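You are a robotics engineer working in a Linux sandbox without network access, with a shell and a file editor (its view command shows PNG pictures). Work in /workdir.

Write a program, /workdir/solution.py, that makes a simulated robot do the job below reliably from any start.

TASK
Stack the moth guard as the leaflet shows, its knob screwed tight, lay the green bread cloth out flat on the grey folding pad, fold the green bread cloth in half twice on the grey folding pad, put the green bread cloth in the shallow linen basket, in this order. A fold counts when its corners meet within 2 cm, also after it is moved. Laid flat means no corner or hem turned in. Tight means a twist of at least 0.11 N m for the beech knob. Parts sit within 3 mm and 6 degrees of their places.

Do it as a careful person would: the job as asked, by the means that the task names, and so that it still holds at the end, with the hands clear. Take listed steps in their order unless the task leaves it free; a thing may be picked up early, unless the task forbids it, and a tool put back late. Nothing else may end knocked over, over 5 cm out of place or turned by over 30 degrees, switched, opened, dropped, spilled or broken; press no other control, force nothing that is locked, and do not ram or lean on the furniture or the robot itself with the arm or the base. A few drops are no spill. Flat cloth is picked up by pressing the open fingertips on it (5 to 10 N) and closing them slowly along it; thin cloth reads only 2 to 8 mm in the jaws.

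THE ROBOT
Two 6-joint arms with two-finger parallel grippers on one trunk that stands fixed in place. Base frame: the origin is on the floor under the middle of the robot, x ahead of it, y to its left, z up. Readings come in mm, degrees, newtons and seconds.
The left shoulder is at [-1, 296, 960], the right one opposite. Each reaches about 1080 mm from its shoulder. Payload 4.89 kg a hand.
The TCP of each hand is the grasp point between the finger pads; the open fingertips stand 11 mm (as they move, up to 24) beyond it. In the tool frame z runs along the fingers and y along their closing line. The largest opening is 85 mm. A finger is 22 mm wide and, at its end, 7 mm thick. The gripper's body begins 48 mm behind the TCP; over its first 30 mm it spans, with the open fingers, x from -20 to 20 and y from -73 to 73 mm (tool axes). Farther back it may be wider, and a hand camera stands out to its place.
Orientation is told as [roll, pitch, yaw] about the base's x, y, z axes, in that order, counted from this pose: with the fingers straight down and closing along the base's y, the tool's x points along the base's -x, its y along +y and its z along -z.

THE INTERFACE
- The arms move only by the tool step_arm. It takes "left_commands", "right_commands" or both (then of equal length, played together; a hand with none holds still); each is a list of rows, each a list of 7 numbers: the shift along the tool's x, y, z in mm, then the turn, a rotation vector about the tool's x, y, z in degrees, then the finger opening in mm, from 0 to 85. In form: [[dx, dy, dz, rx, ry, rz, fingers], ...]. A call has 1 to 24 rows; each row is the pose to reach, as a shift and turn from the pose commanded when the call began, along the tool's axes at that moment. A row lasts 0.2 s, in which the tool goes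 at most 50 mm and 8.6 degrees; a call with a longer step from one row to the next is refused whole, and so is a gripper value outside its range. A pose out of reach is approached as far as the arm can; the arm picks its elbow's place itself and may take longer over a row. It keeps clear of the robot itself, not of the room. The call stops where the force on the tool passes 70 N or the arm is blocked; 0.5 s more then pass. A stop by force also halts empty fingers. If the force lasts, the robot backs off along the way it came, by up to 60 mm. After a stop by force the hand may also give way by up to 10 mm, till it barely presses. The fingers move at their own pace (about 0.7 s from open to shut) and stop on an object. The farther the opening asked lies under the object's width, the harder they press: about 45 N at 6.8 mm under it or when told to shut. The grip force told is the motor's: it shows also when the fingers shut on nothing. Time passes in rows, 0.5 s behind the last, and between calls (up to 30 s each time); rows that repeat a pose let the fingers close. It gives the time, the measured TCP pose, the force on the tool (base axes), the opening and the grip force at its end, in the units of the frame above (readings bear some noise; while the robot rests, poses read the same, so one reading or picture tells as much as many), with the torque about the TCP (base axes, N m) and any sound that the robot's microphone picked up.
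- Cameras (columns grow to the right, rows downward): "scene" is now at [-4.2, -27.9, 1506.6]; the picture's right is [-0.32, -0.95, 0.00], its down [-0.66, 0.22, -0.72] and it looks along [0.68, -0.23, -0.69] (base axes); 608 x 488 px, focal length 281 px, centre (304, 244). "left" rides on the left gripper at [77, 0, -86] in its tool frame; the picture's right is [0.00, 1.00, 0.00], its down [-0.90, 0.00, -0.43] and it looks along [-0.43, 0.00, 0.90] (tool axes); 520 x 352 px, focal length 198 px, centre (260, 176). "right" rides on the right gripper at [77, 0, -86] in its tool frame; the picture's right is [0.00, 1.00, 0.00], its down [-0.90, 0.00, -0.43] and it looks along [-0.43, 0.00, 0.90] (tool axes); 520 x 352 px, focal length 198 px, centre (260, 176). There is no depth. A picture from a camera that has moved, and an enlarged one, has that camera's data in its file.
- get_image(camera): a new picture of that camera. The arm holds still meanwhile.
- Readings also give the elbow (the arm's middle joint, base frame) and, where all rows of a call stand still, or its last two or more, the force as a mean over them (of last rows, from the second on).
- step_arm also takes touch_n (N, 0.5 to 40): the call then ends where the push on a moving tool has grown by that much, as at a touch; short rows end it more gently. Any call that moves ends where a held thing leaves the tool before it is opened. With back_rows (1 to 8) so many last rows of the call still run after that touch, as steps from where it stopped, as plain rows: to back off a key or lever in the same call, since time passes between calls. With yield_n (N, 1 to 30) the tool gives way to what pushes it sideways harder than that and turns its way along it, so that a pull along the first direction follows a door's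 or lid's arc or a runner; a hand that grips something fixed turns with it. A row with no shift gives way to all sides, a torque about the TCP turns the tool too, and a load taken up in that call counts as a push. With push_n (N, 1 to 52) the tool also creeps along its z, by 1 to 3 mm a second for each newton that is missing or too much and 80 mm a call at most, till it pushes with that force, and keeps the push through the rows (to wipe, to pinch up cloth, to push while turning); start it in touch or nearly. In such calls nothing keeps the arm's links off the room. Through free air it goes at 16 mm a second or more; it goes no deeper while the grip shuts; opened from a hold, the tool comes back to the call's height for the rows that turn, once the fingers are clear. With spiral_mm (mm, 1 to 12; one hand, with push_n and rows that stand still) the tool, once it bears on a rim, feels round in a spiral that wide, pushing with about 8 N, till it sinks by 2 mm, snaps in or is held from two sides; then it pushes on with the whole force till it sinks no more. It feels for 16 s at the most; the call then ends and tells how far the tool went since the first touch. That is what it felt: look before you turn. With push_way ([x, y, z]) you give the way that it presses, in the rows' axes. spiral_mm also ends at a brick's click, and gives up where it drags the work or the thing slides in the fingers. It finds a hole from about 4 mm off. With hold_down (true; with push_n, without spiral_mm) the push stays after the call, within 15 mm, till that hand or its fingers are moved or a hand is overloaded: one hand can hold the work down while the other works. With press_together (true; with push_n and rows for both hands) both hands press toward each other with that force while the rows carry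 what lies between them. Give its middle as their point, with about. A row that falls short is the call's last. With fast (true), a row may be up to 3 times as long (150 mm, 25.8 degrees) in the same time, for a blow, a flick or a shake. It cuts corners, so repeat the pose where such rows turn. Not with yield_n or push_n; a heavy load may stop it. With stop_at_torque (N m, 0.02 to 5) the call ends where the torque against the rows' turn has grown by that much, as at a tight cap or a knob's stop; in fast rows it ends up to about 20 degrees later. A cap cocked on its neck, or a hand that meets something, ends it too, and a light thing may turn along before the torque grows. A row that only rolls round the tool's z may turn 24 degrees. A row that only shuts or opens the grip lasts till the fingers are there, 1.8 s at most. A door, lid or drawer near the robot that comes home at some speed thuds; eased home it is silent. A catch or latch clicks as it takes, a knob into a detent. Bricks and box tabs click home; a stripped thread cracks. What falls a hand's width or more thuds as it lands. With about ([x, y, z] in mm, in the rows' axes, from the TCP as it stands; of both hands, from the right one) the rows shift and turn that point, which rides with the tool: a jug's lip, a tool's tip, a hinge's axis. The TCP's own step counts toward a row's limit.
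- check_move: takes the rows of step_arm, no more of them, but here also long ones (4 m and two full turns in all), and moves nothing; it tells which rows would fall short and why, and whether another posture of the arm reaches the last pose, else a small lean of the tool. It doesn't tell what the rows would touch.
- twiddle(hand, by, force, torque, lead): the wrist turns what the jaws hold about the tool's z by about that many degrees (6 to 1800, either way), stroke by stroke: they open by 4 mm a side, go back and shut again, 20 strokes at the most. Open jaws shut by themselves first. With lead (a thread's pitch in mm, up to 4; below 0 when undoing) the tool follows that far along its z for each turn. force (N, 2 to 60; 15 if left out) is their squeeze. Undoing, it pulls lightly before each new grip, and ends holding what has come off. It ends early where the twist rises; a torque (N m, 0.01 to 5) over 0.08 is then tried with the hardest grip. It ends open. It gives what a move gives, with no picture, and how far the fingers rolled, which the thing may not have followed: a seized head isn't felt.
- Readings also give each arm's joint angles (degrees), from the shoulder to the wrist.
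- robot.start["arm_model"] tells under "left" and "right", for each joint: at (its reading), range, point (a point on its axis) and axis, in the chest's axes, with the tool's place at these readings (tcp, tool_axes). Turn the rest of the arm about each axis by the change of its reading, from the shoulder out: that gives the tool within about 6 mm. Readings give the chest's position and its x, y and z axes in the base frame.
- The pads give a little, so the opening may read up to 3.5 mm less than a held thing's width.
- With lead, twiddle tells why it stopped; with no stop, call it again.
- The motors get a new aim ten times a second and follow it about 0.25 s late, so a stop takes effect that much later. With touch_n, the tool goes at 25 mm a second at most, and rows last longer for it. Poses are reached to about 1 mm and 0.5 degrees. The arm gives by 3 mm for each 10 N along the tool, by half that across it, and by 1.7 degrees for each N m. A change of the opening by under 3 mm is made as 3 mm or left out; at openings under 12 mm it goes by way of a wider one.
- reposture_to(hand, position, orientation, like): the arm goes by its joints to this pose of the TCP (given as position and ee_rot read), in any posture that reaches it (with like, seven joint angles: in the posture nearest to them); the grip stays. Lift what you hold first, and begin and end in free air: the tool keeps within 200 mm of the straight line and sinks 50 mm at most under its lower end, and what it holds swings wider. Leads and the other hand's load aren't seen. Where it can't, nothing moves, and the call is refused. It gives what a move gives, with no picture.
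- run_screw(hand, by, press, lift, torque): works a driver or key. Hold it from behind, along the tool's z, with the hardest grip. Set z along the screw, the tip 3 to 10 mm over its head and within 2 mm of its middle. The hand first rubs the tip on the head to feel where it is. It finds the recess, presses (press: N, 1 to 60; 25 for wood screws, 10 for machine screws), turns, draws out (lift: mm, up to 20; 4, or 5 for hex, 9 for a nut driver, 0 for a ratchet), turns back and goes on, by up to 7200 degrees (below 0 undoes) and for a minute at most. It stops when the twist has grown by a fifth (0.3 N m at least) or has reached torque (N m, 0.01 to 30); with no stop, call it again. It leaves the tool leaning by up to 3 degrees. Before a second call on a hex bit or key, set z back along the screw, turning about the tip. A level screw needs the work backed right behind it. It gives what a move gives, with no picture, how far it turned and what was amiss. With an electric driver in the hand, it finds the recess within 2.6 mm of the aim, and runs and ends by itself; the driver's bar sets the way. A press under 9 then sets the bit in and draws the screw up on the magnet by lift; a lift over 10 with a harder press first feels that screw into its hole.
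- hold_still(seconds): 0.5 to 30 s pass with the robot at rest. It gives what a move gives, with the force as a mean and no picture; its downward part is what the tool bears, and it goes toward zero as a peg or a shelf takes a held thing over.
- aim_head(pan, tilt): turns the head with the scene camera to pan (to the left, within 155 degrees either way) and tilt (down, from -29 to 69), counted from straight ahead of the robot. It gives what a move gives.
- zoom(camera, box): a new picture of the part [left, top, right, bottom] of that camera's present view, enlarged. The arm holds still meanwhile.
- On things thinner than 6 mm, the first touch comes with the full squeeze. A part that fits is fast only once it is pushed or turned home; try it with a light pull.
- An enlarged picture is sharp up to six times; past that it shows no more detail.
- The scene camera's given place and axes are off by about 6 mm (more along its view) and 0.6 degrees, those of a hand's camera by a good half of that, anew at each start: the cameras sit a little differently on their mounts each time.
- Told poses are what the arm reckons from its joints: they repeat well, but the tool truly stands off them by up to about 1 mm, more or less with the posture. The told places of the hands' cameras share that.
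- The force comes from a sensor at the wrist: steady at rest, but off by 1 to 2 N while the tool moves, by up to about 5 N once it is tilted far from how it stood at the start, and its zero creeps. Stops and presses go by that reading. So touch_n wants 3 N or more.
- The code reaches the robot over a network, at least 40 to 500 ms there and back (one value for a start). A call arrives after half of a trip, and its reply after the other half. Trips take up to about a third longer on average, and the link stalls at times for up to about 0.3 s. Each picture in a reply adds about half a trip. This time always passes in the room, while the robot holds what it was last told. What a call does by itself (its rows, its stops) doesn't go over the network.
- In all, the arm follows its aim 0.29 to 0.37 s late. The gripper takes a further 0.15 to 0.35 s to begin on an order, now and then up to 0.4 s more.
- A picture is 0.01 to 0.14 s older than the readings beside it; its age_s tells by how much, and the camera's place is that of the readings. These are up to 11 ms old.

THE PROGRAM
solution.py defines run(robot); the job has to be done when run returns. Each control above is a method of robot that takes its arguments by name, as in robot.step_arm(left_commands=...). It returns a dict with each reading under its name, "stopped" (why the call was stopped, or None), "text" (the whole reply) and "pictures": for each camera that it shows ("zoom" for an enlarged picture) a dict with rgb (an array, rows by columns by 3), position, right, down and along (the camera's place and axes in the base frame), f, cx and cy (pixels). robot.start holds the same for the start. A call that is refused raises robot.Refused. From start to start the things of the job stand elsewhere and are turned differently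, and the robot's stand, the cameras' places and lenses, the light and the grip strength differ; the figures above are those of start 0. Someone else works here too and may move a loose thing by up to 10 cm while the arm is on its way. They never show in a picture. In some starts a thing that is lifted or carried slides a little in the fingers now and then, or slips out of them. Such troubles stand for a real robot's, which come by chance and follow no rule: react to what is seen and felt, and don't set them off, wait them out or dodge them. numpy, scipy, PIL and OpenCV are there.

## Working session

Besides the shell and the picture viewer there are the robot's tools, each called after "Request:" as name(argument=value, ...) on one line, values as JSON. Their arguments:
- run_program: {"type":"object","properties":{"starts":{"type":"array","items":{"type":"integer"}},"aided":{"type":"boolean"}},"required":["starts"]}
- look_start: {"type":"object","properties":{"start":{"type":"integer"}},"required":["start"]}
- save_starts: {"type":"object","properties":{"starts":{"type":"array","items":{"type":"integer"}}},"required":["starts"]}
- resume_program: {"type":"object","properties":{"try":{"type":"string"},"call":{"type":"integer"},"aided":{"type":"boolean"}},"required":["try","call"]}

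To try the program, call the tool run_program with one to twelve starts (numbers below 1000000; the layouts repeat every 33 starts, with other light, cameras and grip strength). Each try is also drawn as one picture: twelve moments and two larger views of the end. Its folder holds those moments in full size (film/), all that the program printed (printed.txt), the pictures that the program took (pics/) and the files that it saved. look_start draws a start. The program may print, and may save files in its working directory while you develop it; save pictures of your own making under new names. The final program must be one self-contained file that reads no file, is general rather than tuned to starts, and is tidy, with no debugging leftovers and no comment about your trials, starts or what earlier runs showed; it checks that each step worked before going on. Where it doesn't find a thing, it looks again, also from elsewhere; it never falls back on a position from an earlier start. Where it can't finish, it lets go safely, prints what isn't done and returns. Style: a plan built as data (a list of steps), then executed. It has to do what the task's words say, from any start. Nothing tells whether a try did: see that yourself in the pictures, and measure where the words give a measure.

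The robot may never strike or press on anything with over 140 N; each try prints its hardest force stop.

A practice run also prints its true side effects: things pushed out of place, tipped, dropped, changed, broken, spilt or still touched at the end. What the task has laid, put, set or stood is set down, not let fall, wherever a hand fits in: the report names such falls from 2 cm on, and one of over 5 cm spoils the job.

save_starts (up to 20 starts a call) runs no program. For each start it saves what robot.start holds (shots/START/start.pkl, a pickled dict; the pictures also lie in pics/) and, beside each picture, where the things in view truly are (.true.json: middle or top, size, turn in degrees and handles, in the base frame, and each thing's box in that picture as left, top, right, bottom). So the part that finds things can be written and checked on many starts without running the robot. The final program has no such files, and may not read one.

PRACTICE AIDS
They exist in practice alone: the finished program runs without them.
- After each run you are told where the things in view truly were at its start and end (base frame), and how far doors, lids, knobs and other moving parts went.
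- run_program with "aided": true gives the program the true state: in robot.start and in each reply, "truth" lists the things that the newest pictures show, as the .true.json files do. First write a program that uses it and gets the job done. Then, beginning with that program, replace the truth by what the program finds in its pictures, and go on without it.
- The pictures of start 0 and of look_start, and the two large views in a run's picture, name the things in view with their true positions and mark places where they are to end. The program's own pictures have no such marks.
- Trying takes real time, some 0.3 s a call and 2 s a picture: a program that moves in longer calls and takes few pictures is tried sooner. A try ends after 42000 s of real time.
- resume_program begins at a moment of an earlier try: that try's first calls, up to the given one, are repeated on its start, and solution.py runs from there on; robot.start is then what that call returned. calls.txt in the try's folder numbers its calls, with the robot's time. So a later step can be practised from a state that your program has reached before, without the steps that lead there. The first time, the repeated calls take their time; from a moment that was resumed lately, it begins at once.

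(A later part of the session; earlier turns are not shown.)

Request:
run_program(starts=[948,949,950,951,952,953,954,955,956,957,958,959])

```text
start 948: the program ran to its end; ended at 901 s after 414 calls; force stops 0; side effects: none; picture: runs/063_start948/film.png
truly, at the start (base frame, mm): moth guard foot middle [768.0, 97.0, 828.0], turned 138.0 degrees; cedar ring middle [649.0, 255.0, 759.0], turned -11.0 degrees; lavender capsule middle [814.0, 250.0, 763.0], turned -84.0 degrees; cedar ring middle [670.0, 151.0, 759.0], turned -84.0 degrees; lavender capsule middle [878.0, 247.0, 763.0], turned 43.0 degrees; cedar ring middle [738.0, 187.0, 759.0], turned 73.0 degrees; lavender capsule middle [939.0, 147.0, 761.0], turned -46.0 degrees; cedar ring middle [663.0, 33.0, 759.0], turned -54.0 degrees; beech knob middle [872.0, 90.0, 764.0], turned -109.0 degrees; green bread cloth middle [831.0, -159.0, 770.0], its own corners [[913.0, -140.0, 757.0], [854.0, -225.0, 744.0], [730.0, -217.0, 744.0], [853.0, -86.0, 781.0]], 19% lying open; basket top [874.0, -539.0, 748.0], turned -75.0 degrees; moth guard board middle [783.0, 162.0, 747.0], turned -84.0 degrees; shallow linen basket middle [874.0, -539.0, 767.0], turned -75.0 degrees
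truly, at the end (base frame, mm): moth guard foot middle [767.0, 98.0, 828.0], turned 138.0 degrees; cedar ring middle [766.0, 98.0, 812.0], turned -19.0 degrees; lavender capsule middle [767.0, 99.0, 794.0], turned -99.0 degrees; cedar ring middle [767.0, 98.0, 885.0], turned -94.0 degrees; lavender capsule middle [766.0, 98.0, 830.0], turned 29.0 degrees; cedar ring middle [768.0, 98.0, 775.0], turned 69.0 degrees; lavender capsule middle [767.0, 99.0, 867.0], turned -42.0 degrees; cedar ring middle [767.0, 98.0, 849.0], turned -29.0 degrees; beech knob middle [767.0, 98.0, 905.0], turned 141.0 degrees; green bread cloth middle [878.0, -542.0, 752.0], its own corners [[775.0, -484.0, 761.0], [772.0, -485.0, 751.0], [773.0, -482.0, 752.0], [777.0, -484.0, 754.0]], 26% lying open; grey folding pad top [863.0, -177.0, 743.0], turned -84.0 degrees; basket top [874.0, -539.0, 748.0], turned -75.0 degrees
The job is done.

start 949: the program ran to its end; ended at 1064 s after 512 calls; force stops 0; side effects: none; picture: runs/063_start949/film.png
truly, at the start (base frame, mm): moth guard foot middle [793.0, 5.0, 820.0], turned -89.0 degrees; cedar ring middle [831.0, 196.0, 754.0], turned -41.0 degrees; lavender capsule middle [840.0, 95.0, 761.0], turned 40.0 degrees; cedar ring middle [649.0, 86.0, 757.0], turned 17.0 degrees; lavender capsule middle [911.0, 155.0, 761.0], turned -89.0 degrees; cedar ring middle [752.0, 152.0, 757.0], turned -89.0 degrees; lavender capsule middle [922.0, 66.0, 761.0], turned 47.0 degrees; cedar ring middle [647.0, -29.0, 757.0], turned 71.0 degrees; beech knob middle [857.0, -11.0, 762.0], turned 4.0 degrees; green bread cloth middle [769.0, -266.0, 762.0], its own corners [[884.0, -233.0, 742.0], [810.0, -339.0,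 742.0], [665.0, -250.0, 742.0], [785.0, -112.0, 743.0]], 30% lying open; grey folding pad top [844.0, -272.0, 741.0], turned -89.0 degrees; basket top [806.0, -679.0, 746.0], turned -92.0 degrees; moth guard board middle [792.0, 72.0, 746.0], turned -89.0 degrees
truly, at the end (base frame, mm): moth guard foot middle [793.0, 5.0, 820.0], turned -89.0 degrees; cedar ring middle [794.0, 4.0, 873.0], turned -61.0 degrees; lavender capsule middle [793.0, 5.0, 789.0], turned 50.0 degrees; cedar ring middle [794.0, 4.0, 839.0], turned 26.0 degrees; lavender capsule middle [793.0, 4.0, 822.0], turned -104.0 degrees; cedar ring middle [794.0, 5.0, 772.0], turned -94.0 degrees; lavender capsule middle [793.0, 4.0, 856.0], turned 36.0 degrees; cedar ring middle [794.0, 5.0, 805.0], turned 15.0 degrees; beech knob middle [793.0, 5.0, 891.0], turned -156.0 degrees; green bread cloth middle [810.0, -687.0, 750.0], its own corners [[734.0, -600.0, 754.0], [728.0, -600.0, 750.0], [727.0, -600.0, 747.0], [730.0, -605.0, 758.0]], 26% lying open; grey folding pad top [844.0, -272.0, 741.0], turned -89.0 degrees; basket top [806.0, -679.0, 746.0], turned -92.0 degrees
Could not lay the cloth out flat: the lowest corner of the cloth eludes the jaws.
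The job is done.

start 950: the program ran to its end; ended at 1191 s after 524 calls; force stops 0; side effects: none; picture: runs/063_start950/film.png
truly, at the start (base frame, mm): moth guard foot middle [757.0, -59.0, 832.0], turned -93.0 degrees; cedar ring middle [628.0, 124.0, 764.0], turned -34.0 degrees; lavender capsule middle [804.0, 93.0, 768.0], turned -93.0 degrees; cedar ring middle [621.0, 15.0, 764.0], turned 71.0 degrees; lavender capsule middle [880.0, 90.0, 768.0], turned -93.0 degrees; cedar ring middle [737.0, 35.0, 764.0], turned -83.0 degrees; lavender capsule middle [827.0, 22.0, 768.0], turned -48.0 degrees; cedar ring middle [603.0, -73.0, 763.0], turned 25.0 degrees; beech knob middle [868.0, -69.0, 770.0], turned -93.0 degrees; green bread cloth middle [707.0, -333.0, 770.0], its own corners [[829.0, -297.0, 751.0], [751.0, -393.0, 749.0], [616.0, -321.0, 749.0], [690.0, -194.0, 749.0]], 27% lying open; grey folding pad top [789.0, -341.0, 748.0], turned -93.0 degrees; basket top [726.0, -747.0, 753.0], turned -99.0 degrees; moth guard board middle [760.0, 11.0, 753.0], turned -93.0 degrees
truly, at the end (base frame, mm): moth guard foot middle [757.0, -58.0, 832.0], turned -92.0 degrees; cedar ring middle [758.0, -57.0, 888.0], turned -128.0 degrees; lavender capsule middle [757.0, -57.0, 798.0], turned -102.0 degrees; cedar ring middle [757.0, -57.0, 852.0], turned 70.0 degrees; lavender capsule middle [757.0, -57.0, 870.0], turned -103.0 degrees; cedar ring middle [758.0, -57.0, 780.0], turned -92.0 degrees; lavender capsule middle [758.0, -57.0, 834.0], turned -58.0 degrees; cedar ring middle [757.0, -57.0, 816.0], turned 25.0 degrees; beech knob middle [757.0, -58.0, 908.0], turned -49.0 degrees; green bread cloth middle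 [724.0, -760.0, 758.0], its own corners [[657.0, -669.0, 754.0], [657.0, -654.0, 759.0], [666.0, -651.0, 758.0], [660.0, -668.0, 757.0]], 26% lying open; grey folding pad top [789.0, -341.0, 748.0], turned -93.0 degrees; basket top [726.0, -747.0, 753.0], turned -99.0 degrees
Could not stand the knob clear of the growing stack: the beech knob is not in the jaws.
The job is done.

start 951: the program ran to its end; ended at 1012 s after 451 calls; force stops 0; side effects: none; picture: runs/063_start951/film.png
truly, at the start (base frame, mm): moth guard foot middle [790.0, 21.0, 820.0], turned -86.0 degrees; cedar ring middle [631.0, 175.0, 750.0], turned -127.0 degrees; lavender capsule middle [820.0, 174.0, 754.0], turned -86.0 degrees; cedar ring middle [691.0, 71.0, 750.0], turned -113.0 degrees; lavender capsule middle [896.0, 179.0, 754.0], turned -86.0 degrees; cedar ring middle [788.0, 106.0, 750.0], turned -155.0 degrees; lavender capsule middle [899.0, 66.0, 754.0], turned 37.0 degrees; cedar ring middle [638.0, -43.0, 748.0], turned -70.0 degrees; beech knob middle [925.0, -2.0, 756.0], turned -64.0 degrees; green bread cloth middle [851.0, -245.0, 759.0], its own corners [[944.0, -223.0, 736.0], [878.0, -313.0, 736.0], [752.0, -289.0, 736.0], [835.0, -169.0, 784.0]], 23% lying open; grey folding pad top [853.0, -252.0, 735.0], turned -86.0 degrees; basket top [809.0, -629.0, 739.0], turned -90.0 degrees; moth guard board middle [785.0, 89.0, 739.0], turned -86.0 degrees; shallow linen basket middle [809.0, -629.0, 756.0], turned -90.0 degrees
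truly, at the end (base frame, mm): moth guard foot middle [791.0, 20.0, 820.0], turned -88.0 degrees; cedar ring middle [792.0, 20.0, 804.0], turned -149.0 degrees; lavender capsule middle [792.0, 20.0, 785.0], turned -68.0 degrees; cedar ring middle [791.0, 20.0, 878.0], turned -115.0 degrees; lavender capsule middle [791.0, 19.0, 822.0], turned -113.0 degrees; cedar ring middle [791.0, 19.0, 767.0], turned -162.0 degrees; lavender capsule middle [792.0, 20.0, 859.0], turned 36.0 degrees; cedar ring middle [792.0, 20.0, 841.0], turned -54.0 degrees; beech knob middle [791.0, 20.0, 898.0], turned 26.0 degrees; green bread cloth middle [808.0, -641.0, 743.0], its own corners [[726.0, -557.0, 750.0], [734.0, -551.0, 745.0], [730.0, -551.0, 742.0], [728.0, -549.0, 740.0]], 26% lying open; grey folding pad top [853.0, -252.0, 735.0], turned -86.0 degrees; basket top [809.0, -629.0, 739.0], turned -90.0 degrees
The job is done.

start 952: the program ran to its end; ended at 961 s after 454 calls; force stops 0; side effects: none; picture: runs/063_start952/film.png
truly, at the start (base frame, mm): moth guard foot middle [812.0, 92.0, 835.0], turned -5.0 degrees; cedar ring middle [659.0, 278.0, 764.0], turned -59.0 degrees; lavender capsule middle [878.0, 241.0, 770.0], turned 170.0 degrees; cedar ring middle [707.0, 161.0, 766.0], turned -3.0 degrees; lavender capsule middle [823.0, 173.0, 770.0], turned 21.0 degrees; cedar ring middle [750.0, 244.0, 766.0], turned -87.0 degrees; lavender capsule middle [903.0, 175.0, 770.0], turned -87.0 degrees; cedar ring middle [671.0, 55.0, 766.0], turned 104.0 degrees; beech knob middle [905.0, 107.0, 771.0], turned -65.0 degrees; green bread cloth middle [893.0, -160.0, 774.0], its own corners [[987.0, -129.0, 770.0], [934.0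, -228.0, 751.0], [779.0, -188.0, 751.0], [915.0, -21.0, 751.0]], 23% lying open; grey folding pad top [856.0, -178.0, 750.0], turned -87.0 degrees; basket top [809.0, -562.0, 755.0], turned -83.0 degrees; moth guard board middle [791.0, 164.0, 754.0], turned -87.0 degrees; shallow linen basket middle [809.0, -562.0, 772.0], turned -83.0 degrees
truly, at the end (base frame, mm): moth guard foot middle [813.0, 91.0, 835.0], turned -6.0 degrees; cedar ring middle [813.0, 92.0, 819.0], turned -100.0 degrees; lavender capsule middle [813.0, 91.0, 838.0], turned 156.0 degrees; cedar ring middle [813.0, 91.0, 782.0], turned 2.0 degrees; lavender capsule middle [812.0, 91.0, 801.0], turned 2.0 degrees; cedar ring middle [813.0, 91.0, 893.0], turned -105.0 degrees; lavender capsule middle [813.0, 91.0, 875.0], turned -105.0 degrees; cedar ring middle [813.0, 91.0, 856.0], turned 116.0 degrees; beech knob middle [813.0, 91.0, 914.0], turned -110.0 degrees; green bread cloth middle [812.0, -569.0, 760.0], its own corners [[736.0, -483.0, 757.0], [720.0, -493.0, 757.0], [718.0, -498.0, 759.0], [722.0, -494.0, 756.0]], 26% lying open; grey folding pad top [856.0, -178.0, 750.0], turned -87.0 degrees; basket top [809.0, -562.0, 755.0], turned -83.0 degrees
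The job is done.

start 953: the program ran to its end; ended at 3342 s after 1503 calls; force stops 0; side effects: none; picture: runs/063_start953/film.png
truly, at the start (base frame, mm): moth guard foot middle [792.0, 44.0, 825.0], turned -84.0 degrees; cedar ring middle [659.0, 182.0, 760.0], turned -84.0 degrees; lavender capsule middle [820.0, 165.0, 764.0], turned 117.0 degrees; cedar ring middle [668.0, 100.0, 760.0], turned -84.0 degrees; lavender capsule middle [894.0, 206.0, 764.0], turned -84.0 degrees; cedar ring middle [740.0, 117.0, 760.0], turned -165.0 degrees; lavender capsule middle [897.0, 152.0, 764.0], turned -175.0 degrees; cedar ring middle [675.0, -11.0, 760.0], turned 148.0 degrees; beech knob middle [884.0, 17.0, 765.0], turned 89.0 degrees; green bread cloth middle [772.0, -219.0, 766.0], its own corners [[886.0, -175.0, 746.0], [828.0, -288.0, 746.0], [671.0, -237.0, 746.0], [761.0, -64.0, 748.0]], 26% lying open; grey folding pad top [865.0, -227.0, 745.0], turned -84.0 degrees; basket top [868.0, -567.0, 750.0], turned -84.0 degrees; moth guard board middle [785.0, 112.0, 749.0], turned -84.0 degrees
truly, at the end (base frame, mm): moth guard foot middle [793.0, 44.0, 825.0], turned -84.0 degrees; cedar ring middle [793.0, 44.0, 810.0], turned -95.0 degrees; lavender capsule middle [794.0, 44.0, 793.0], turned 102.0 degrees; cedar ring middle [793.0, 44.0, 845.0], turned -99.0 degrees; lavender capsule middle [793.0, 43.0, 828.0], turned -115.0 degrees; cedar ring middle [793.0, 45.0, 776.0], turned -170.0 degrees; lavender capsule middle [793.0, 43.0, 862.0], turned 175.0 degrees; cedar ring middle [792.0, 44.0, 879.0], turned 130.0 degrees; beech knob middle [793.0, 44.0, 898.0], turned 39.0 degrees; green bread cloth middle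 [874.0, -576.0, 755.0], its own corners [[786.0, -496.0, 762.0], [792.0, -489.0, 754.0], [785.0, -505.0, 767.0], [788.0, -498.0, 766.0]], 26% lying open; grey folding pad top [865.0, -227.0, 745.0], turned -84.0 degrees; basket top [868.0, -567.0, 750.0], turned -84.0 degrees
Could not fold the cloth in half again: the corners of the cloth do not meet.
Could not fold the cloth in half: the cloth does not lie flat.
Could not lay the cloth out flat: the cloth has slipped from the jaws.
Could not lay the cloth out flat: stopped in row 3 (right hand): the held thing left the tool; the commanded pose is now the measured one.
Could not fold the cloth in half again: the corners of the cloth do not meet.
Could not fold the cloth in half: the cloth does not lie flat.
Could not lay the cloth out flat: the cloth does not come to lie flat.
Could not lay the cloth out flat: the lowest corner of the cloth eludes the jaws.
The job is done.

start 954: the program ran to its end; ended at 1513 s after 653 calls; force stops 0; side effects: none; picture: runs/063_start954/film.png
truly, at the start (base frame, mm): moth guard foot middle [775.0, -22.0, 830.0], turned -86.0 degrees; cedar ring middle [609.0, 154.0, 757.0], turned 93.0 degrees; lavender capsule middle [803.0, 134.0, 763.0], turned -86.0 degrees; cedar ring middle [634.0, 30.0, 759.0], turned 72.0 degrees; lavender capsule middle [731.0, 102.0, 763.0], turned 112.0 degrees; cedar ring middle [809.0, 68.0, 759.0], turned -101.0 degrees; lavender capsule middle [917.0, 40.0, 763.0], turned -14.0 degrees; cedar ring middle [625.0, -73.0, 758.0], turned -65.0 degrees; beech knob middle [846.0, -29.0, 765.0], turned -122.0 degrees; green bread cloth middle [843.0, -274.0, 764.0], its own corners [[965.0, -253.0, 746.0], [904.0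, -337.0, 744.0], [721.0, -299.0, 744.0], [861.0, -133.0, 744.0]], 32% lying open; grey folding pad top [853.0, -297.0, 743.0], turned -83.0 degrees; basket top [811.0, -690.0, 749.0], turned -83.0 degrees; moth guard board middle [770.0, 47.0, 748.0], turned -86.0 degrees
truly, at the end (base frame, mm): moth guard foot middle [777.0, -23.0, 830.0], turned -87.0 degrees; cedar ring middle [777.0, -22.0, 814.0], turned 79.0 degrees; lavender capsule middle [777.0, -22.0, 833.0], turned -87.0 degrees; cedar ring middle [777.0, -23.0, 890.0], turned 90.0 degrees; lavender capsule middle [777.0, -22.0, 795.0], turned 111.0 degrees; cedar ring middle [776.0, -23.0, 776.0], turned -118.0 degrees; lavender capsule middle [777.0, -23.0, 871.0], turned -17.0 degrees; cedar ring middle [777.0, -23.0, 852.0], turned -66.0 degrees; beech knob middle [777.0, -23.0, 911.0], turned -50.0 degrees; green bread cloth middle [811.0, -698.0, 752.0], its own corners [[717.0, -624.0, 758.0], [726.0, -620.0, 751.0], [719.0, -625.0, 751.0], [716.0, -625.0, 749.0]], 26% lying open; grey folding pad top [853.0, -297.0, 743.0], turned -83.0 degrees; basket top [811.0, -690.0, 749.0], turned -83.0 degrees
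Could not fold the cloth in half again: the corners of the cloth do not meet.
Could not fold the cloth in half: the cloth does not lie flat.
The job is done.

start 955: the program ran to its end; ended at 983 s after 426 calls; force stops 0; side effects: none; picture: runs/063_start955/film.png
truly, at the start (base frame, mm): moth guard foot middle [800.0, 54.0, 820.0], turned -82.0 degrees; cedar ring middle [613.0, 211.0, 746.0], turned 130.0 degrees; lavender capsule middle [816.0, 163.0, 753.0], turned -174.0 degrees; cedar ring middle [634.0, 108.0, 748.0], turned -69.0 degrees; lavender capsule middle [898.0, 216.0, 753.0], turned -82.0 degrees; cedar ring middle [742.0, 194.0, 748.0], turned -82.0 degrees; lavender capsule middle [905.0, 165.0, 753.0], turned -174.0 degrees; cedar ring middle [948.0, 65.0, 748.0], turned 69.0 degrees; beech knob middle [727.0, 138.0, 754.0], turned -113.0 degrees; green bread cloth middle [854.0, -199.0, 758.0], its own corners [[942.0, -162.0, 738.0], [878.0, -266.0, 733.0], [763.0, -244.0, 734.0], [871.0, -140.0, 781.0]], 20% lying open; basket top [953.0, -552.0, 737.0], turned -83.0 degrees; moth guard board middle [790.0, 120.0, 737.0], turned -82.0 degrees
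truly, at the end (base frame, mm): moth guard foot middle [800.0, 54.0, 820.0], turned -82.0 degrees; cedar ring middle [800.0, 54.0, 804.0], turned 126.0 degrees; lavender capsule middle [800.0, 54.0, 785.0], turned 166.0 degrees; cedar ring middle [800.0, 55.0, 842.0], turned -91.0 degrees; lavender capsule middle [800.0, 54.0, 823.0], turned -92.0 degrees; cedar ring middle [800.0, 54.0, 765.0], turned -82.0 degrees; lavender capsule middle [800.0, 55.0, 862.0], turned -169.0 degrees; cedar ring middle [800.0, 55.0, 881.0], turned 58.0 degrees; beech knob middle [800.0, 54.0, 902.0], turned -115.0 degrees; green bread cloth middle [961.0, -564.0, 741.0], its own corners [[870.0, -487.0, 752.0], [874.0, -484.0, 741.0], [880.0, -481.0, 739.0], [871.0, -486.0, 739.0]], 26% lying open; grey folding pad top [873.0, -217.0, 733.0], turned -84.0 degrees; basket top [953.0, -552.0, 737.0], turned -83.0 degrees
The job is done.

start 956: the program ran to its end; ended at 1128 s after 531 calls; force stops 0; side effects: none; picture: runs/063_start956/film.png
truly, at the start (base frame, mm): moth guard foot middle [759.0, -26.0, 820.0], turned -87.0 degrees; cedar ring middle [629.0, 160.0, 744.0], turned 153.0 degrees; lavender capsule middle [792.0, 120.0, 751.0], turned -87.0 degrees; cedar ring middle [669.0, 56.0, 747.0], turned 91.0 degrees; lavender capsule middle [871.0, 90.0, 751.0], turned 26.0 degrees; cedar ring middle [716.0, 117.0, 747.0], turned -87.0 degrees; lavender capsule middle [779.0, 59.0, 751.0], turned 100.0 degrees; cedar ring middle [603.0, -41.0, 744.0], turned 7.0 degrees; beech knob middle [679.0, -22.0, 753.0], turned -140.0 degrees; green bread cloth middle [818.0, -296.0, 758.0], its own corners [[914.0, -256.0, 743.0], [842.0,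 -370.0, 732.0], [741.0, -376.0, 732.0], [844.0, -245.0, 784.0]], 20% lying open; basket top [794.0, -690.0, 736.0], turned -93.0 degrees; moth guard board middle [756.0, 39.0, 735.0], turned -87.0 degrees; shallow linen basket middle [794.0, -690.0, 753.0], turned -93.0 degrees
truly, at the end (base frame, mm): moth guard foot middle [760.0, -27.0, 820.0], turned -88.0 degrees; cedar ring middle [760.0, -27.0, 842.0], turned 165.0 degrees; lavender capsule middle [761.0, -27.0, 823.0], turned -98.0 degrees; cedar ring middle [760.0, -27.0, 764.0], turned 81.0 degrees; lavender capsule middle [760.0, -28.0, 861.0], turned 15.0 degrees; cedar ring middle [760.0, -28.0, 881.0], turned -103.0 degrees; lavender capsule middle [760.0, -27.0, 784.0], turned 84.0 degrees; cedar ring middle [761.0, -27.0, 803.0], turned 14.0 degrees; beech knob middle [760.0, -27.0, 902.0], turned -22.0 degrees; green bread cloth middle [797.0, -702.0, 739.0], its own corners [[722.0, -617.0, 743.0], [715.0, -612.0, 737.0], [721.0, -610.0, 739.0], [725.0, -614.0, 741.0]], 27% lying open; grey folding pad top [817.0, -303.0, 731.0], turned -87.0 degrees; basket top [794.0, -690.0, 736.0], turned -93.0 degrees
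The job is done.

start 957: the program ran to its end; ended at 427 s after 205 calls; force stops 0; side effects: none; picture: runs/063_start957/film.png
truly, at the start (base frame, mm): moth guard foot middle [761.0, -116.0, 822.0], turned -96.0 degrees; cedar ring middle [662.0, 85.0, 754.0], turned 116.0 degrees; lavender capsule middle [777.0, -36.0, 761.0], turned -61.0 degrees; cedar ring middle [609.0, -9.0, 754.0], turned -119.0 degrees; lavender capsule middle [892.0, 15.0, 761.0], turned -96.0 degrees; cedar ring middle [740.0, 32.0, 757.0], turned -96.0 degrees; lavender capsule middle [906.0, -79.0, 761.0], turned -84.0 degrees; cedar ring middle [674.0, -121.0, 757.0], turned 64.0 degrees; beech knob middle [835.0, -121.0, 763.0], turned -119.0 degrees; green bread cloth middle [778.0, -380.0, 767.0], its own corners [[874.0, -388.0, 757.0], [796.0, -458.0, 743.0], [716.0, -422.0, 754.0], [815.0, -299.0, 773.0]], 22% lying open; grey folding pad top [775.0, -399.0, 742.0], turned -96.0 degrees; basket top [708.0, -753.0, 747.0], turned -87.0 degrees; moth guard board middle [768.0, -51.0, 746.0], turned -96.0 degrees
truly, at the end (base frame, mm): moth guard foot middle [761.0, -116.0, 822.0], turned -96.0 degrees; cedar ring middle [696.0, 101.0, 766.0], turned 31.0 degrees; lavender capsule middle [761.0, -116.0, 790.0], turned -70.0 degrees; cedar ring middle [761.0, -117.0, 807.0], turned -116.0 degrees; lavender capsule middle [761.0, -117.0, 824.0], turned -106.0 degrees; cedar ring middle [761.0, -116.0, 772.0], turned -136.0 degrees; lavender capsule middle [761.0, -117.0, 858.0], turned -93.0 degrees; cedar ring middle [761.0, -116.0, 841.0], turned 50.0 degrees; beech knob middle [740.0, 33.0, 763.0], turned -133.0 degrees; green bread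 cloth middle [778.0, -380.0, 767.0], its own corners [[874.0, -388.0, 757.0], [796.0, -458.0, 743.0], [716.0, -422.0, 754.0], [815.0, -299.0, 773.0]], 22% lying open; basket top [708.0, -753.0, 747.0], turned -87.0 degrees
Could not stack part 5, a cedar ring: stopped in row 5 (left hand): the held thing left the tool; the commanded pose is now the measured one.
Could not stack part 7, a cedar ring: the cedar ring is not where it was.
Could not stack part 7, a cedar ring: the cedar ring is not where it was.
Could not stack part 7, a cedar ring: the cedar ring is not where it was.
Could not stack part 7, a cedar ring: the cedar ring is not where it was.
Could not stack part 7, a cedar ring: the cedar ring is not where it was.
Could not stack part 7, a cedar ring: the cedar ring is not where it was.
Not done: stack part 7, a cedar ring; screw the knob tight; find the table's edge; lay the cloth out flat; fold the cloth in half; fold the cloth in half again; put the cloth in the basket

start 958: the program ran to its end; ended at 3274 s after 1505 calls; force stops 0; side effects: none; picture: runs/063_start958/film.png
truly, at the start (base frame, mm): moth guard foot middle [755.0, -52.0, 826.0], turned -96.0 degrees; cedar ring middle [656.0, 106.0, 759.0], turned -96.0 degrees; lavender capsule middle [810.0, 90.0, 763.0], turned -96.0 degrees; cedar ring middle [648.0, 25.0, 759.0], turned -96.0 degrees; lavender capsule middle [830.0, 20.0, 763.0], turned -113.0 degrees; cedar ring middle [731.0, 70.0, 759.0], turned -100.0 degrees; lavender capsule middle [899.0, -4.0, 763.0], turned -137.0 degrees; cedar ring middle [602.0, -71.0, 758.0], turned -119.0 degrees; beech knob middle [830.0, -76.0, 765.0], turned -18.0 degrees; green bread cloth middle [743.0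, -308.0, 766.0], its own corners [[853.0, -276.0, 748.0], [780.0, -382.0, 745.0], [641.0, -352.0, 754.0], [775.0, -201.0, 751.0]], 26% lying open; basket top [799.0, -687.0, 749.0], turned -90.0 degrees; moth guard board middle [762.0, 14.0, 748.0], turned -96.0 degrees
truly, at the end (base frame, mm): moth guard foot middle [755.0, -53.0, 826.0], turned -96.0 degrees; cedar ring middle [756.0, -52.0, 882.0], turned -78.0 degrees; lavender capsule middle [755.0, -53.0, 793.0], turned -102.0 degrees; cedar ring middle [756.0, -53.0, 846.0], turned -86.0 degrees; lavender capsule middle [756.0, -53.0, 829.0], turned -137.0 degrees; cedar ring middle [755.0, -53.0, 775.0], turned -105.0 degrees; lavender capsule middle [755.0, -53.0, 864.0], turned -131.0 degrees; cedar ring middle [755.0, -52.0, 811.0], turned -135.0 degrees; beech knob middle [755.0, -53.0, 901.0], turned 74.0 degrees; green bread cloth middle [805.0, -691.0, 753.0], its own corners [[723.0, -604.0, 750.0], [725.0, -604.0, 752.0], [730.0, -603.0, 755.0], [727.0, -609.0, 755.0]], 26% lying open; grey folding pad top [789.0, -334.0, 744.0], turned -92.0 degrees; basket top [799.0, -687.0, 749.0], turned -90.0 degrees
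Could not fold the cloth in half again: the corners of the cloth do not meet.
Could not fold the cloth in half: the cloth does not lie flat.
Could not lay the cloth out flat: the cloth does not come to lie flat.
Could not lay the cloth out flat: the cloth does not come to lie flat.
Could not fold the cloth in half: the corners of the cloth do not meet.
Could not fold the cloth in half again: the corners of the cloth do not meet.
Could not fold the cloth in half: the cloth does not lie flat.
The job is done.

start 959: the program ran to its end; ended at 916 s after 451 calls; force stops 0; side effects: none; picture: runs/063_start959/film.png
truly, at the start (base frame, mm): moth guard foot middle [757.0, -122.0, 828.0], turned -97.0 degrees; cedar ring middle [661.0, 95.0, 756.0], turned -42.0 degrees; lavender capsule middle [757.0, -31.0, 763.0], turned 110.0 degrees; cedar ring middle [687.0, -37.0, 759.0], turned 77.0 degrees; lavender capsule middle [888.0, 20.0, 763.0], turned -97.0 degrees; cedar ring middle [740.0, 38.0, 759.0], turned -97.0 degrees; lavender capsule middle [879.0, -60.0, 763.0], turned -97.0 degrees; cedar ring middle [640.0, -157.0, 759.0], turned 170.0 degrees; beech knob middle [865.0, -139.0, 765.0], turned -97.0 degrees; green bread cloth middle [723.0, -377.0, 768.0], its own corners [[824.0, -370.0, 745.0], [741.0, -442.0, 744.0], [617.0, -385.0, 744.0], [751.0, -319.0, 774.0]], 22% lying open; basket top [654.0, -794.0, 748.0], turned -97.0 degrees; shallow linen basket middle [654.0, -794.0, 765.0], turned -97.0 degrees
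truly, at the end (base frame, mm): moth guard foot middle [756.0, -121.0, 828.0], turned -97.0 degrees; cedar ring middle [755.0, -121.0, 849.0], turned 172.0 degrees; lavender capsule middle [756.0, -120.0, 794.0], turned 119.0 degrees; cedar ring middle [755.0, -121.0, 775.0], turned 72.0 degrees; lavender capsule middle [755.0, -121.0, 867.0], turned -102.0 degrees; cedar ring middle [755.0, -121.0, 885.0], turned -121.0 degrees; lavender capsule middle [756.0, -120.0, 830.0], turned -102.0 degrees; cedar ring middle [756.0, -120.0, 812.0], turned 82.0 degrees; beech knob middle [756.0, -121.0, 905.0], turned -98.0 degrees; green bread cloth middle [658.0, -799.0, 753.0], its own corners [[586.0, -703.0, 762.0], [590.0, -701.0, 756.0], [594.0, -699.0, 756.0], [585.0, -704.0, 749.0]], 26% lying open; grey folding pad top [770.0, -399.0, 743.0], turned -97.0 degrees; basket top [654.0, -794.0, 748.0], turned -97.0 degrees
Could not stack part 3, a cedar ring: a hand did not reach its place.
The job is done.
```

```bash
cd /workdir && cat src/e_guard.py
```

```text
# ---------------------------------------------------------------- the moth guard

Kind = namedtuple("Kind", "name colour radius height")
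FOOT = Kind("foot", "grey", 32.4, 14.7)
RING = Kind("cedar ring", "red", 24.1, 13.1)
CAPSULE = Kind("lavender capsule", "purple", 20.1, 21.0)
KNOB = Kind("beech knob", None, 14.2, 23.5)
KNOB_PROFILE = np.array([(-11.75, 10.3), (-6.5, 10.3), (-3.5, 14.2), (9.0, 13.4), (11.75, 11.5)])
KNOB_TIPPED = 72
Part = namedtuple("Part", "kind centre score")


class Guard:
    """Builds the moth guard with the left hand. The kinds give proportions; the scale is measured."""

    LEANING = [(yaw, -50, 0) for yaw in range(50, 250, 5)]
    BOARD = 9.0
    PITCH = 1.0
    TWIST = 0.2

    def __init__(self, room, order):
        self.room, self.body = room, room.body
        self.length = FOOT.height + sum(kind.height for kind in order) + 0.4 * KNOB.height
        self.scale = None
        self.rod = self.base = self.top = None
        self.stacked, self.loose, self.parked, self.spots, self.tried = [], [], [], [], []
        self.grip = None
        self.capped = False

    @property
    def tip(self):
        return self.base + self.scale * self.length

    def circles(self, picture, kind, near, within, cell, slack=0.08):
        scales = (0.88, 1.24) if self.scale is None else (self.scale * (1 - slack), self.scale * (1 + slack))
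        return round_things(picture, near, within, cell, [kind.radius * s for s in scales], kind.colour)

    def scan(self, shift=(0, 0)):
        """Looks over the table beside the pad for the rod and the loose parts; gives the picture."""
        room = self.room
        middle = room.pad.at(shift[0] - 40, room.pad.half + 125 + shift[1], self.BOARD + 11)
        picture = room.view("left", middle, 420, 235)
        if self.scale is None:
            sizes = [radius / kind.radius for kind in (RING, CAPSULE)
                     for score, _, radius in self.circles(picture, kind, middle, 240, 1.0) if score > 0.55]
            if not sizes:
                raise Miss("the parts of the moth guard are not in sight")
            self.scale = float(np.median(sizes))
            self.base = room.z + self.BOARD
            self.top = self.base + self.scale * FOOT.height
        if shift == (0, 0) or self.rod is None:
            self.find_stack(picture, middle)
        self.loose, green = [], tint(picture.rgb, "green")
        for kind in (RING, CAPSULE, KNOB):
            for score, centre, _ in self.circles(picture, kind, middle, 290, 1.4):
                taken = any(norm(centre - other.centre) < self.scale * other.kind.radius + 12 for other in self.loose)
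                behind = room.pad.local(centre)[0] > room.pad.half - 40 and room.pad.local(centre)[1] < 330
                plain = score > 0.45 if kind.colour else (
                    score > 0.36 and sample(green, picture.pixel([centre]))[0] < np.median(green) + 0.16)
                if plain and not (taken or behind or self.on_stack(picture, centre)):
                    self.loose.append(Part(kind, centre, score))
        self.list_posts()
        return picture

    def find_stack(self, picture, middle):
        """The rod stands where the foot and the topmost part are seen one above the other."""
        feet = tops = self.circles(picture, FOOT, at_height(middle, self.base + 11), 250, 1.4)
        if self.stacked:
            tops = self.circles(picture, self.stacked[-1], at_height(middle, self.top - 3), 250, 1.4, 0.04)
            tops.append((0.2 + sum(score for score, centre, _ in tops if norm((centre - self.rod)[:2]) < 9), self.rod, 0))
        totals = [score + sum(foot[0] for foot in feet if norm((foot[1] - centre)[:2]) < 20) for score, centre, _ in tops]
        if max(totals, default=0) < 0.6:
            raise Miss("the foot of the moth guard is not in sight")
        self.rod = at_height(tops[np.argmax(totals)][1], 0)

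    def on_stack(self, picture, centre):
        sight = (centre - picture.position) / (centre - picture.position)[2]
        return any(norm((centre + (z - centre[2]) * sight - self.rod)[:2]) < 31 * self.scale
                   for z in np.linspace(self.base, self.top, 12))

    def list_posts(self, without=None):
        self.room.posts["guard"] = [(*self.rod[:2], self.base + FOOT.height * self.scale, FOOT.radius * self.scale),
                                    (*self.rod[:2], self.top, RING.radius * self.scale), (*self.rod[:2], self.tip, 5)]
        self.room.posts["parts"] = [
            (*part.centre[:2], self.room.z + self.BOARD + part.kind.height * self.scale, part.kind.radius * self.scale)
            for part in self.loose + self.parked
            if part.score > 0.45 and (without is None or norm((part.centre - without)[:2]) > 20)]

    def search(self, kind):
        """Yields places where a loose part of a kind seems to lie, looking farther round as needed."""
        for shift in ((0, 0), (-40, -300), (200, 150), (-60, 200), (170, -140), (-40, -480)):
            self.scan(shift)
            found = [part for part in self.loose if part.kind is kind]
            if kind is not KNOB:
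                middle = np.mean([part.centre for part in self.loose if part.score > 0.45] + [self.rod], 0)
                found.sort(key=lambda part: norm((part.centre - middle)[:2]) if not self.stacked else part.centre[0])
            found.sort(key=lambda part: (part.score < 0.58) + sum(norm(part.centre - p) < 20 for p in self.tried))
            for part in found[:3]:
                self.tried.append(part.centre)
                self.list_posts(without=part.centre)
                yield at_height(part.centre, self.room.z + self.BOARD)
        raise Miss(f"no loose {kind.name} is in sight")

    def grip_pose(self, kind, bottom, yaw, lean, rise):
        """The pose at which the lowest corners of the pads are beside a part's axis, so far above its bottom."""
        axes = tool_axes(yaw, lean)
        corner = np.array([11 * np.sign(lean), 0, finger_length(2 * kind.radius * self.scale)])
        inset = 11 * np.clip(1 - abs(lean) / 45, 0, 1) * np.sign(lean) * heading(yaw)
        return bottom + rise * UP - axes @ corner - inset, axes

    def easiest(self, kind, bottom, options, ignore=(), hand="left"):
        """Of some (yaw, lean, drawback), the yaw and lean that come down to a part best, and how easy that is."""
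        room, rated = self.room, []
        for yaw, lean, drawback in options:
            poses = [self.grip_pose(kind, bottom, yaw, lean, rise) for rise in np.linspace(2, room.z + 205 - bottom[2], 5)]
            ease = room.ease(hand, poses, 2 * kind.radius * self.scale + 14, ignore)
            merit = min(ease, 7) - drawback - room.twist(hand, poses[0]) / 120 - abs(lean) / 40 + random.random()
            rated.append((merit, yaw, lean, ease))
        return max(rated)[1:]

    def look_at(self, kind, bottom, yaw, lean):
        """A picture of a part from as near as the open hand may come."""
        room, reach = self.room, self.body.reach["left"]
        poses = [self.grip_pose(kind, bottom, yaw + turned, lean, rise)
                 for turned in (0, 20, -20, 45, -45) for rise in range(60, 230, 40)]
        poses = [(reach.nearest(p, axes, 8), axes) for p, axes in poses]
        room.hop("left", *max(poses, key=lambda pose: min(6, room.clearance("left", *pose, 85), 6 + 5 * reach.margin(*pose))), 85)
        return self.body.look("left", bottom + 12 * UP, kind.radius * self.scale + 26)

    def close_look(self, kind, bottom, yaw, lean):
        """The middle of a part's underside, and the way uphill if it lies across the board's edge."""
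        picture, radius = self.look_at(kind, bottom, yaw, lean), kind.radius * self.scale
        found = self.circles(picture, kind, bottom + (kind.height * self.scale - 2) * UP, 20, 0.5, 0.11)
        if not found or found[0][0] < 0.45:
            raise Miss(f"the {kind.name} is not where it was")
        plan = Plan(picture, at_height(found[0][1], self.room.z + self.BOARD), radius + 20)
        offsets = plan.xy - found[0][1][:2]
        apart = np.linalg.norm(offsets, axis=-1)
        band = plan.seen & (apart > radius + 8) & (apart < radius + 20)
        for other in self.room.posts["parts"] + self.room.posts["guard"][:1]:
            band &= np.linalg.norm(plan.xy - other[:2], axis=-1) > other[3] + 12
        yellow = blurred(tint(plan.rgb, "yellow"), 1.5)
        pale, deep = np.percentile(yellow[band], (15, 90))
        board = band & (yellow > (pale + deep) / 2)
        tilted = deep - pale > 0.13 and board.sum() < 0.58 * band.sum()
        return at_height(found[0][1], plan.z), bearing(offsets[board].mean(0)) if tilted else None

    def grasp(self, kind, bottom, yaw, lean, rise, feel=True, hand="left"):
        """Lowers the open fingers round a part, feeling for what it lies on, and shuts them; gives that height."""
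        body, width = self.body, 2 * kind.radius * self.scale
        p, axes = self.grip_pose(kind, bottom, yaw, lean, 0)
        above = p + (kind.height * self.scale + 12) * UP
        body.travel({hand: [(at_height(p, body.aim[hand][0][2]), axes, None), (None, None, width + 14), (above, None, None)]})
        if feel:
            body.travel({hand: [(p + 5 * UP, None, None)] + [(p - z * UP, None, None) for z in range(-3, 18, 2)]},
                        touch_n=3)
            spread = (finger_length(width) - finger_length(width + 14)) * math.cos(math.radians(lean))
            felt = body.pose(hand)[0][2] - p[2] + spread
            if felt > 4.5:
                raise Miss(f"a finger came down on something beside the {kind.name}")
            p, bottom = p + felt * UP, bottom + felt * UP
        if body.go(hand, p + rise * UP, axes, touch_n=None if feel else 4)["stopped"]:
            raise Miss(f"a finger came down on the {kind.name}")
        body.go(hand, opening=0)
        if not 0.72 * width < body.width(hand) < width + 5:
            raise Miss(f"the {kind.name} is not in the jaws")
        self.grip = kind, lean, rise
        self.parked = [part for part in self.parked if norm(part.centre - bottom) > 25]
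        return bottom

    @property
    def knob_yaw(self):
        return bearing(self.rod - self.body.reach["left"].base) + 75

    def from_above(self, bottom, ignore=()):
        """How easily a place is reached with the fingers straight down, also once the stack has its full height."""
        room = copy.copy(self.room)
        room.posts = {**room.posts, "stack": [(*self.rod[:2], self.tip, RING.radius * self.scale)]}
        return room.ease("left", [(bottom + z * UP, tool_axes(self.knob_yaw + turned))
                                  for turned in (0, 45, 90) for z in (24, 225)], 50, ignore)

    def set_down(self, hand, turns=range(0, 360, 30)):
        """Puts the held part on a level, free spot that the left hand reaches with its fingers straight down.
        The hand's yaw is one of some turns from the left arm's way to that spot."""
        room, body, (kind, lean, rise), rated = self.room, self.body, self.grip, []
        for spot in self.spots + [room.pad.at(x, y) for x in (-175, -120, -60, 0) for y in (175, 120, 60, 0)]:
            free = min(self.from_above(spot), room.clearance("left", spot + 24 * UP, FINGERS_DOWN, 0) - 22)
            for yaw in bearing(spot - body.reach["left"].base) + np.array(turns):
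                poses = [self.grip_pose(kind, spot, yaw, lean, z) for z in (rise, 100, 200)]
                merit = min(25, free) + 3 * min(6, room.ease(hand, poses, 70)) - room.twist(hand, poses[0]) / 120
                rated.append((merit - norm(spot - body.aim[hand][0]) / 100, spot, poses[0]))
        _, spot, (p, axes) = max(rated, key=lambda option: option[0])
        room.hop(hand, p + 22 * UP, axes)
        body.go(hand, p - 8 * UP, touch_n=3, pace=2)
        body.go(hand, opening=min(85, body.width(hand) + 16))
        self.grip = None
        self.parked.append(Part(kind, spot, 1))
        room.park("right")
        return spot

    def shift(self, kind, bottom, along=None, tipped=0):
        """Moves a part to a free spot, gripping it across a bearing if there is room; the right hand fetches what
        is too far for the left. A knob that lies tipped toward that bearing is set upright on the way, or else
        laid so that it can be."""
        def righted(yaw, lean):
            return lean + tipped * math.cos(math.radians(yaw - (along or 0)))
        options = [(yaw, lean, (0 if along is None else abs(wrap(yaw - along, 180)) / 10) + 9 * (abs(righted(yaw, lean)) > 49))
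                   for yaw in (along or 0) + np.arange(0, 360, 180 if tipped else 15) for lean in range(-45, 46, 15)]
        for hand in HANDS:
            yaw, lean, _ = self.easiest(kind, bottom, options, hand=hand)
            above = self.grip_pose(kind, bottom, yaw, lean, 52)
            if self.body.reach[hand].margin(*above) > -5:
                break
            self.room.park(hand)
        else:
            raise Miss(f"the {kind.name} is out of reach")
        rise = 2 if tipped else 0.3 * kind.height * self.scale - 2
        self.room.hop(hand, *above, 2 * kind.radius * self.scale + 14)
        self.grasp(kind, bottom, yaw, lean, rise, kind is KNOB, hand)
        if abs(righted(yaw, lean)) > 49:
            return self.set_down(hand, (-90, 90))
        self.grip = kind, righted(yaw, lean), rise
        return self.set_down(hand)

    def take(self, kind):
        """Grips a loose ring or capsule, once it lies level and free."""
        bottom = next(self.search(kind))
        for moved in (False, True):
            yaw, lean, ease = self.easiest(kind, bottom, self.LEANING)
            bottom, uphill = self.close_look(kind, bottom, yaw, lean)
            if moved or uphill is None and ease > -3:
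                break
            bottom = self.shift(kind, bottom, uphill)
        self.spots.append(self.grasp(kind, bottom, yaw, lean, 0.5 * kind.height * self.scale - 5))
        if not self.stacked:
            self.scale = (self.body.width("left") + 1.6) / (2 * kind.radius)

    def stand_knob(self):
        """The place of the knob, once it stands upright where the hand can take it from above."""
        for bottom in self.search(KNOB):
            for moves in range(5):
                yaw, lean, _ = self.easiest(KNOB, bottom, self.LEANING)
                picture = self.look_at(KNOB, bottom, yaw, lean)
                score, middle, axis = turned_thing(picture, bottom + 11 * UP, KNOB_PROFILE * self.scale, KNOB_TIPPED)
                light = sample(log_colours(picture.rgb, 3)[0], picture.pixel(middle + [(0, 0, 12), (0, 8, 12)]))
                bottom = at_height(middle, bottom[2])
                if score < 0.51:
                    break
                if axis[2] < 0.9:
                    bottom = self.shift(KNOB, bottom + 4 * heading(bearing(axis)), bearing(axis), KNOB_TIPPED)
                elif light[0] < light[1] - 0.4:
                    bottom = self.shift(KNOB, bottom, yaw, 90)
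                elif not moves and self.from_above(bottom, ["parts"]) < 8:
                    bottom = self.shift(KNOB, bottom)
                else:
                    self.tried.pop()
                    return bottom

    def sight_rod(self, poses):
        """Measures the rod's place from some poses of the hand."""
        pictures = []
        for p, axes in poses:
            self.room.hop("left", self.body.reach["left"].nearest(p, axes), axes, height=0 if pictures else 225)
            pictures.append(self.body.look("left", at_height(self.rod, self.tip - 10), 32))
        if self.capped:
            face = at_height(self.rod, self.top + 0.8 * KNOB.height * self.scale)
            seen = [circle[1] for picture in pictures for circle in self.circles(picture, KNOB, face, 14, 0.4)[:1]]
            if len(seen) < 2:
                raise Miss("the knob is not where it was")
            self.rod = at_height(np.mean(seen, 0), 0)
            return
        if self.tip - self.top < 17:
            rod, plainness = rod_stub(pictures, at_height(self.rod, self.top + 6))
        else:
            rod, plainness = upright_rod(pictures, self.rod, (max(self.top + 2, self.tip - 45), self.tip - 5), 3 * self.scale)
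        if plainness < 0.12:
            raise Miss("the rod is not where it was")
        self.rod = at_height(rod, 0)

    def ring_on_top(self):
        picture = self.scan()
        pixels = picture.pixel([at_height(self.rod, self.top + 10) + 12 * heading(way) for way in range(0, 360, 20)])
        return np.median(sample(tint(picture.rgb, "red") - tint(picture.rgb, "purple"), pixels)) > 0.23

    def stack(self, kind):
        """Gets a ring or capsule onto the stack. One that has slipped from the jaws may be there already."""
        if not self.grip or self.ring_on_top() != (kind is RING):
            self.grip = None
            self.take(kind)
            self.top = self.thread()
        self.grip = None
        self.stacked.append(kind)
        self.top += kind.height * self.scale
        self.list_posts()

    def thread(self):
        """Carries the held part down the rod; gives the height of its seat."""
        body, (kind, lean, rise) = self.body, self.grip
        height = kind.height * self.scale
        yaw = self.easiest(kind, at_height(self.rod, self.top), self.LEANING, ["guard"])[0]
        p, axes = self.grip_pose(kind, at_height(self.rod, self.tip + 14), yaw, lean, rise)
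        self.sight_rod([(p + 50 * heading(yaw) + side * heading(yaw + 90), axes) for side in (38, -38)])
        for _ in range(3):
            p = self.grip_pose(kind, at_height(self.rod, self.tip), yaw, lean, rise)[0]
            face = at_height(self.rod, self.tip + height - 1.5) + body.pose("left")[0] - p
            found = self.circles(body.look("left", face, 36), kind, face, 14, 0.4)
            if not found or found[0][0] < 0.3:
                raise Miss(f"the {kind.name} has turned in the jaws")
            p = p + face - found[0][1]
            body.travel({"left": [(p + 14 * UP, axes, None), (p + 7 * UP, None, None)]})
            depth = self.tip - self.top
            downs = [*np.arange(-5, 8, 2.0), *np.linspace(9, depth - 6, 5), *np.arange(depth - 4, depth + 13, 2.0)]
            body.travel({"left": [(p - down * UP, None, None) for down in downs]}, touch_n=4)
            if p[2] - body.pose("left")[0][2] > 10:
                break
            body.go("left", p + 14 * UP)
            self.sight_rod([(p + 14 * UP + 50 * heading(yaw) + side * heading(yaw + 90), axes) for side in (30, -45)])
        else:
            raise Miss(f"the {kind.name} does not go onto the rod")
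        if p[2] - body.pose("left")[0][2] < depth - 5:
            body.go("left", p - (depth + 10) * UP, touch_n=12, yield_n=2, pace=6)
        seat = self.tip - p[2] + body.pose("left")[0][2]
        if not -6 < seat - self.top < 8:
            raise Miss(f"the {kind.name} has not come to rest on the stack")
        body.go("left", opening=2 * RING.radius * self.scale + 16)
        body.go("left", body.aim["left"][0] + 22 * UP + 25 * heading(yaw))
        return np.clip(seat, self.top - 3, self.top + 3)

    def make_room(self):
        """Takes the left hand out of the right arm's way, with what it holds."""
        self.room.hop("left", self.room.berth("left"), tool_axes(self.knob_yaw))

    def hold_foot(self):
        """The right hand takes hold of the foot, so that it does not turn along with the knob."""
        room, body = self.room, self.body

        def pose(yaw, back=0):
            p, axes = self.grip_pose(FOOT, at_height(self.rod, self.base) - 6 * heading(yaw), yaw, 49, 2.5)
            return p + back * (UP - heading(yaw)), axes
        yaw = max(range(-30, 91, 5), key=lambda y: min(
            15, room.ease("right", [pose(y), pose(y, 50)], 85, ["guard"])) - abs(y - 45) / 20)
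        self.make_room()
        room.hop("right", *pose(yaw, 55), 85)
        if body.go("right", pose(yaw)[0], touch_n=4, pace=10)["stopped"]:
            if norm(body.pose("right")[0] - pose(yaw)[0]) > 6:
                raise Miss("the right hand met something on its way to the foot")
            body.go("right", pose(yaw)[0] + 3 * UP)
        body.go("right", opening=0)
        if abs(body.width("right") - 2 * FOOT.radius * self.scale) > 9:
            raise Miss("the foot is not in the right hand's jaws")

    def roll(self, degrees, pitch=0.0, opening=None, **options):
        """Turns the left hand about its upright axis; with an opening, it lets go for the turn and shuts after it."""
        p, axes = self.body.aim["left"]
        angles = np.linspace(0, degrees, math.ceil(abs(degrees) / 23) + 1)
        rows = [(p + angle / 360 * pitch * UP, turn(UP, angle) @ axes, opening or 0) for angle in angles]
        return self.body.play({"left": rows + [(*rows[-1][:2], 0)] if opening else rows[1:]}, **options)

    def set_knob(self):
        """Centres the knob in the jaws by two grips across each other and sets it on the rod."""
        room, body = self.room, self.body
        rise, width = 0.25 * KNOB.height * self.scale, 2 * KNOB.radius * self.scale
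        bottom, yaw = self.stand_knob(), self.knob_yaw
        room.hop("left", *self.grip_pose(KNOB, bottom, yaw + 90, 0, 50), width + 14)
        self.grasp(KNOB, bottom, yaw + 90, 0, rise)
        self.roll(-90, opening=width + 18)
        if abs(body.width("left") - width) > 3:
            raise Miss("the knob is not upright in the jaws")
        p = self.over_rod()
        body.go("left", p - 24 * UP)
        if not body.go("left", p - 42 * UP, touch_n=4, pace=1)["stopped"]:
            raise Miss("the knob has missed the rod")

    def over_rod(self):
        """Gives the left hand's place for a knob 40 mm above its seat, once the right hand holds the foot
        and has slid it within the left one's reach."""
        body, yaw = self.body, self.knob_yaw
        p, axes = self.grip_pose(KNOB, at_height(self.rod, self.top + 40), yaw, 0, 0.25 * KNOB.height * self.scale)
        self.sight_rod([(p, tool_axes(yaw + turned)) for turned in (80, 0)])
        self.hold_foot()
        nearer = body.reach["left"].nearest(p, axes) - p
        if norm(nearer) > 1:
            body.go("right", body.aim["right"][0] + nearer, pace=3)
            self.rod = self.rod + nearer
        self.sight_rod([(p + nearer, tool_axes(yaw + turned)) for turned in (0, 80)])
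        return at_height(self.rod, p[2])

    def tighten(self, slack):
        """Turns the knob on in small steps; tells whether the wrist comes to feel the full twist beyond its slack reading."""
        return any(self.roll(-6)["left_moment"][2] - slack > self.TWIST for _ in range(14))

    def screw_knob(self):
        """Runs the knob down the thread, tightens it and feels that it sits on the stack."""
        body, width = self.body, 2 * KNOB.radius * self.scale
        if self.capped:
            self.scan()
            body.go("left", self.over_rod() - 36 * UP)
            body.go("left", opening=0)
        else:
            self.set_knob()
        lowest = self.grip_pose(KNOB, at_height(self.rod, self.top), 0, 0, 3.5)[0][2]
        slack = body.state["left_moment"][2]
        for _ in range(18):
            stroke = max(10, 165 + body.state["left_joint angles"][6])
            snug = self.roll(-stroke, self.PITCH * (body.aim["left"][0][2] > lowest), stop_at_torque=0.07)["stopped"]
            self.roll(165 - body.state["left_joint angles"][6], opening=width + 9)
            self.capped = abs(body.width("left") - width) < 3
            if not self.capped:
                raise Miss("the knob has come off the rod")
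            if snug and self.tighten(slack):
                break
        else:
            raise Miss("the knob does not get tight")
        crown = at_height(self.rod, self.top + KNOB.height * self.scale + finger_length(0))
        body.travel({"left": [(None, None, width + 9), (crown + 12 * UP, None, None), (None, None, 0)]})
        body.go("left", crown - 6 * UP, touch_n=3, pace=1.5)
        if abs(body.pose("left")[0][2] - crown[2]) > 4.5:
            raise Miss("the knob does not sit on the stack")
        self.top = self.tip + 0.6 * KNOB.height * self.scale
        self.loose = self.parked = []
        self.list_posts()
        self.let_go()

    def let_go(self):
        """Sets down what the left hand holds, frees the foot and takes both hands away."""
        room, body = self.room, self.body
        if body.opening["left"] == 0 and (self.capped or not self.grip or body.width("left") < 8):
            body.go("left", opening=min(85, body.width("left") + 16))
        p, axes = body.aim["right"]
        if p[2] < room.z + 300:
            self.make_room()
            body.travel({"right": [(None, None, 85), (p + 12 * UP - 70 * axes[:, 2], None, None)]}, pace=14)
        room.park("right")
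        if body.opening["left"] == 0:
            self.set_down("left")
        room.park("left")
```

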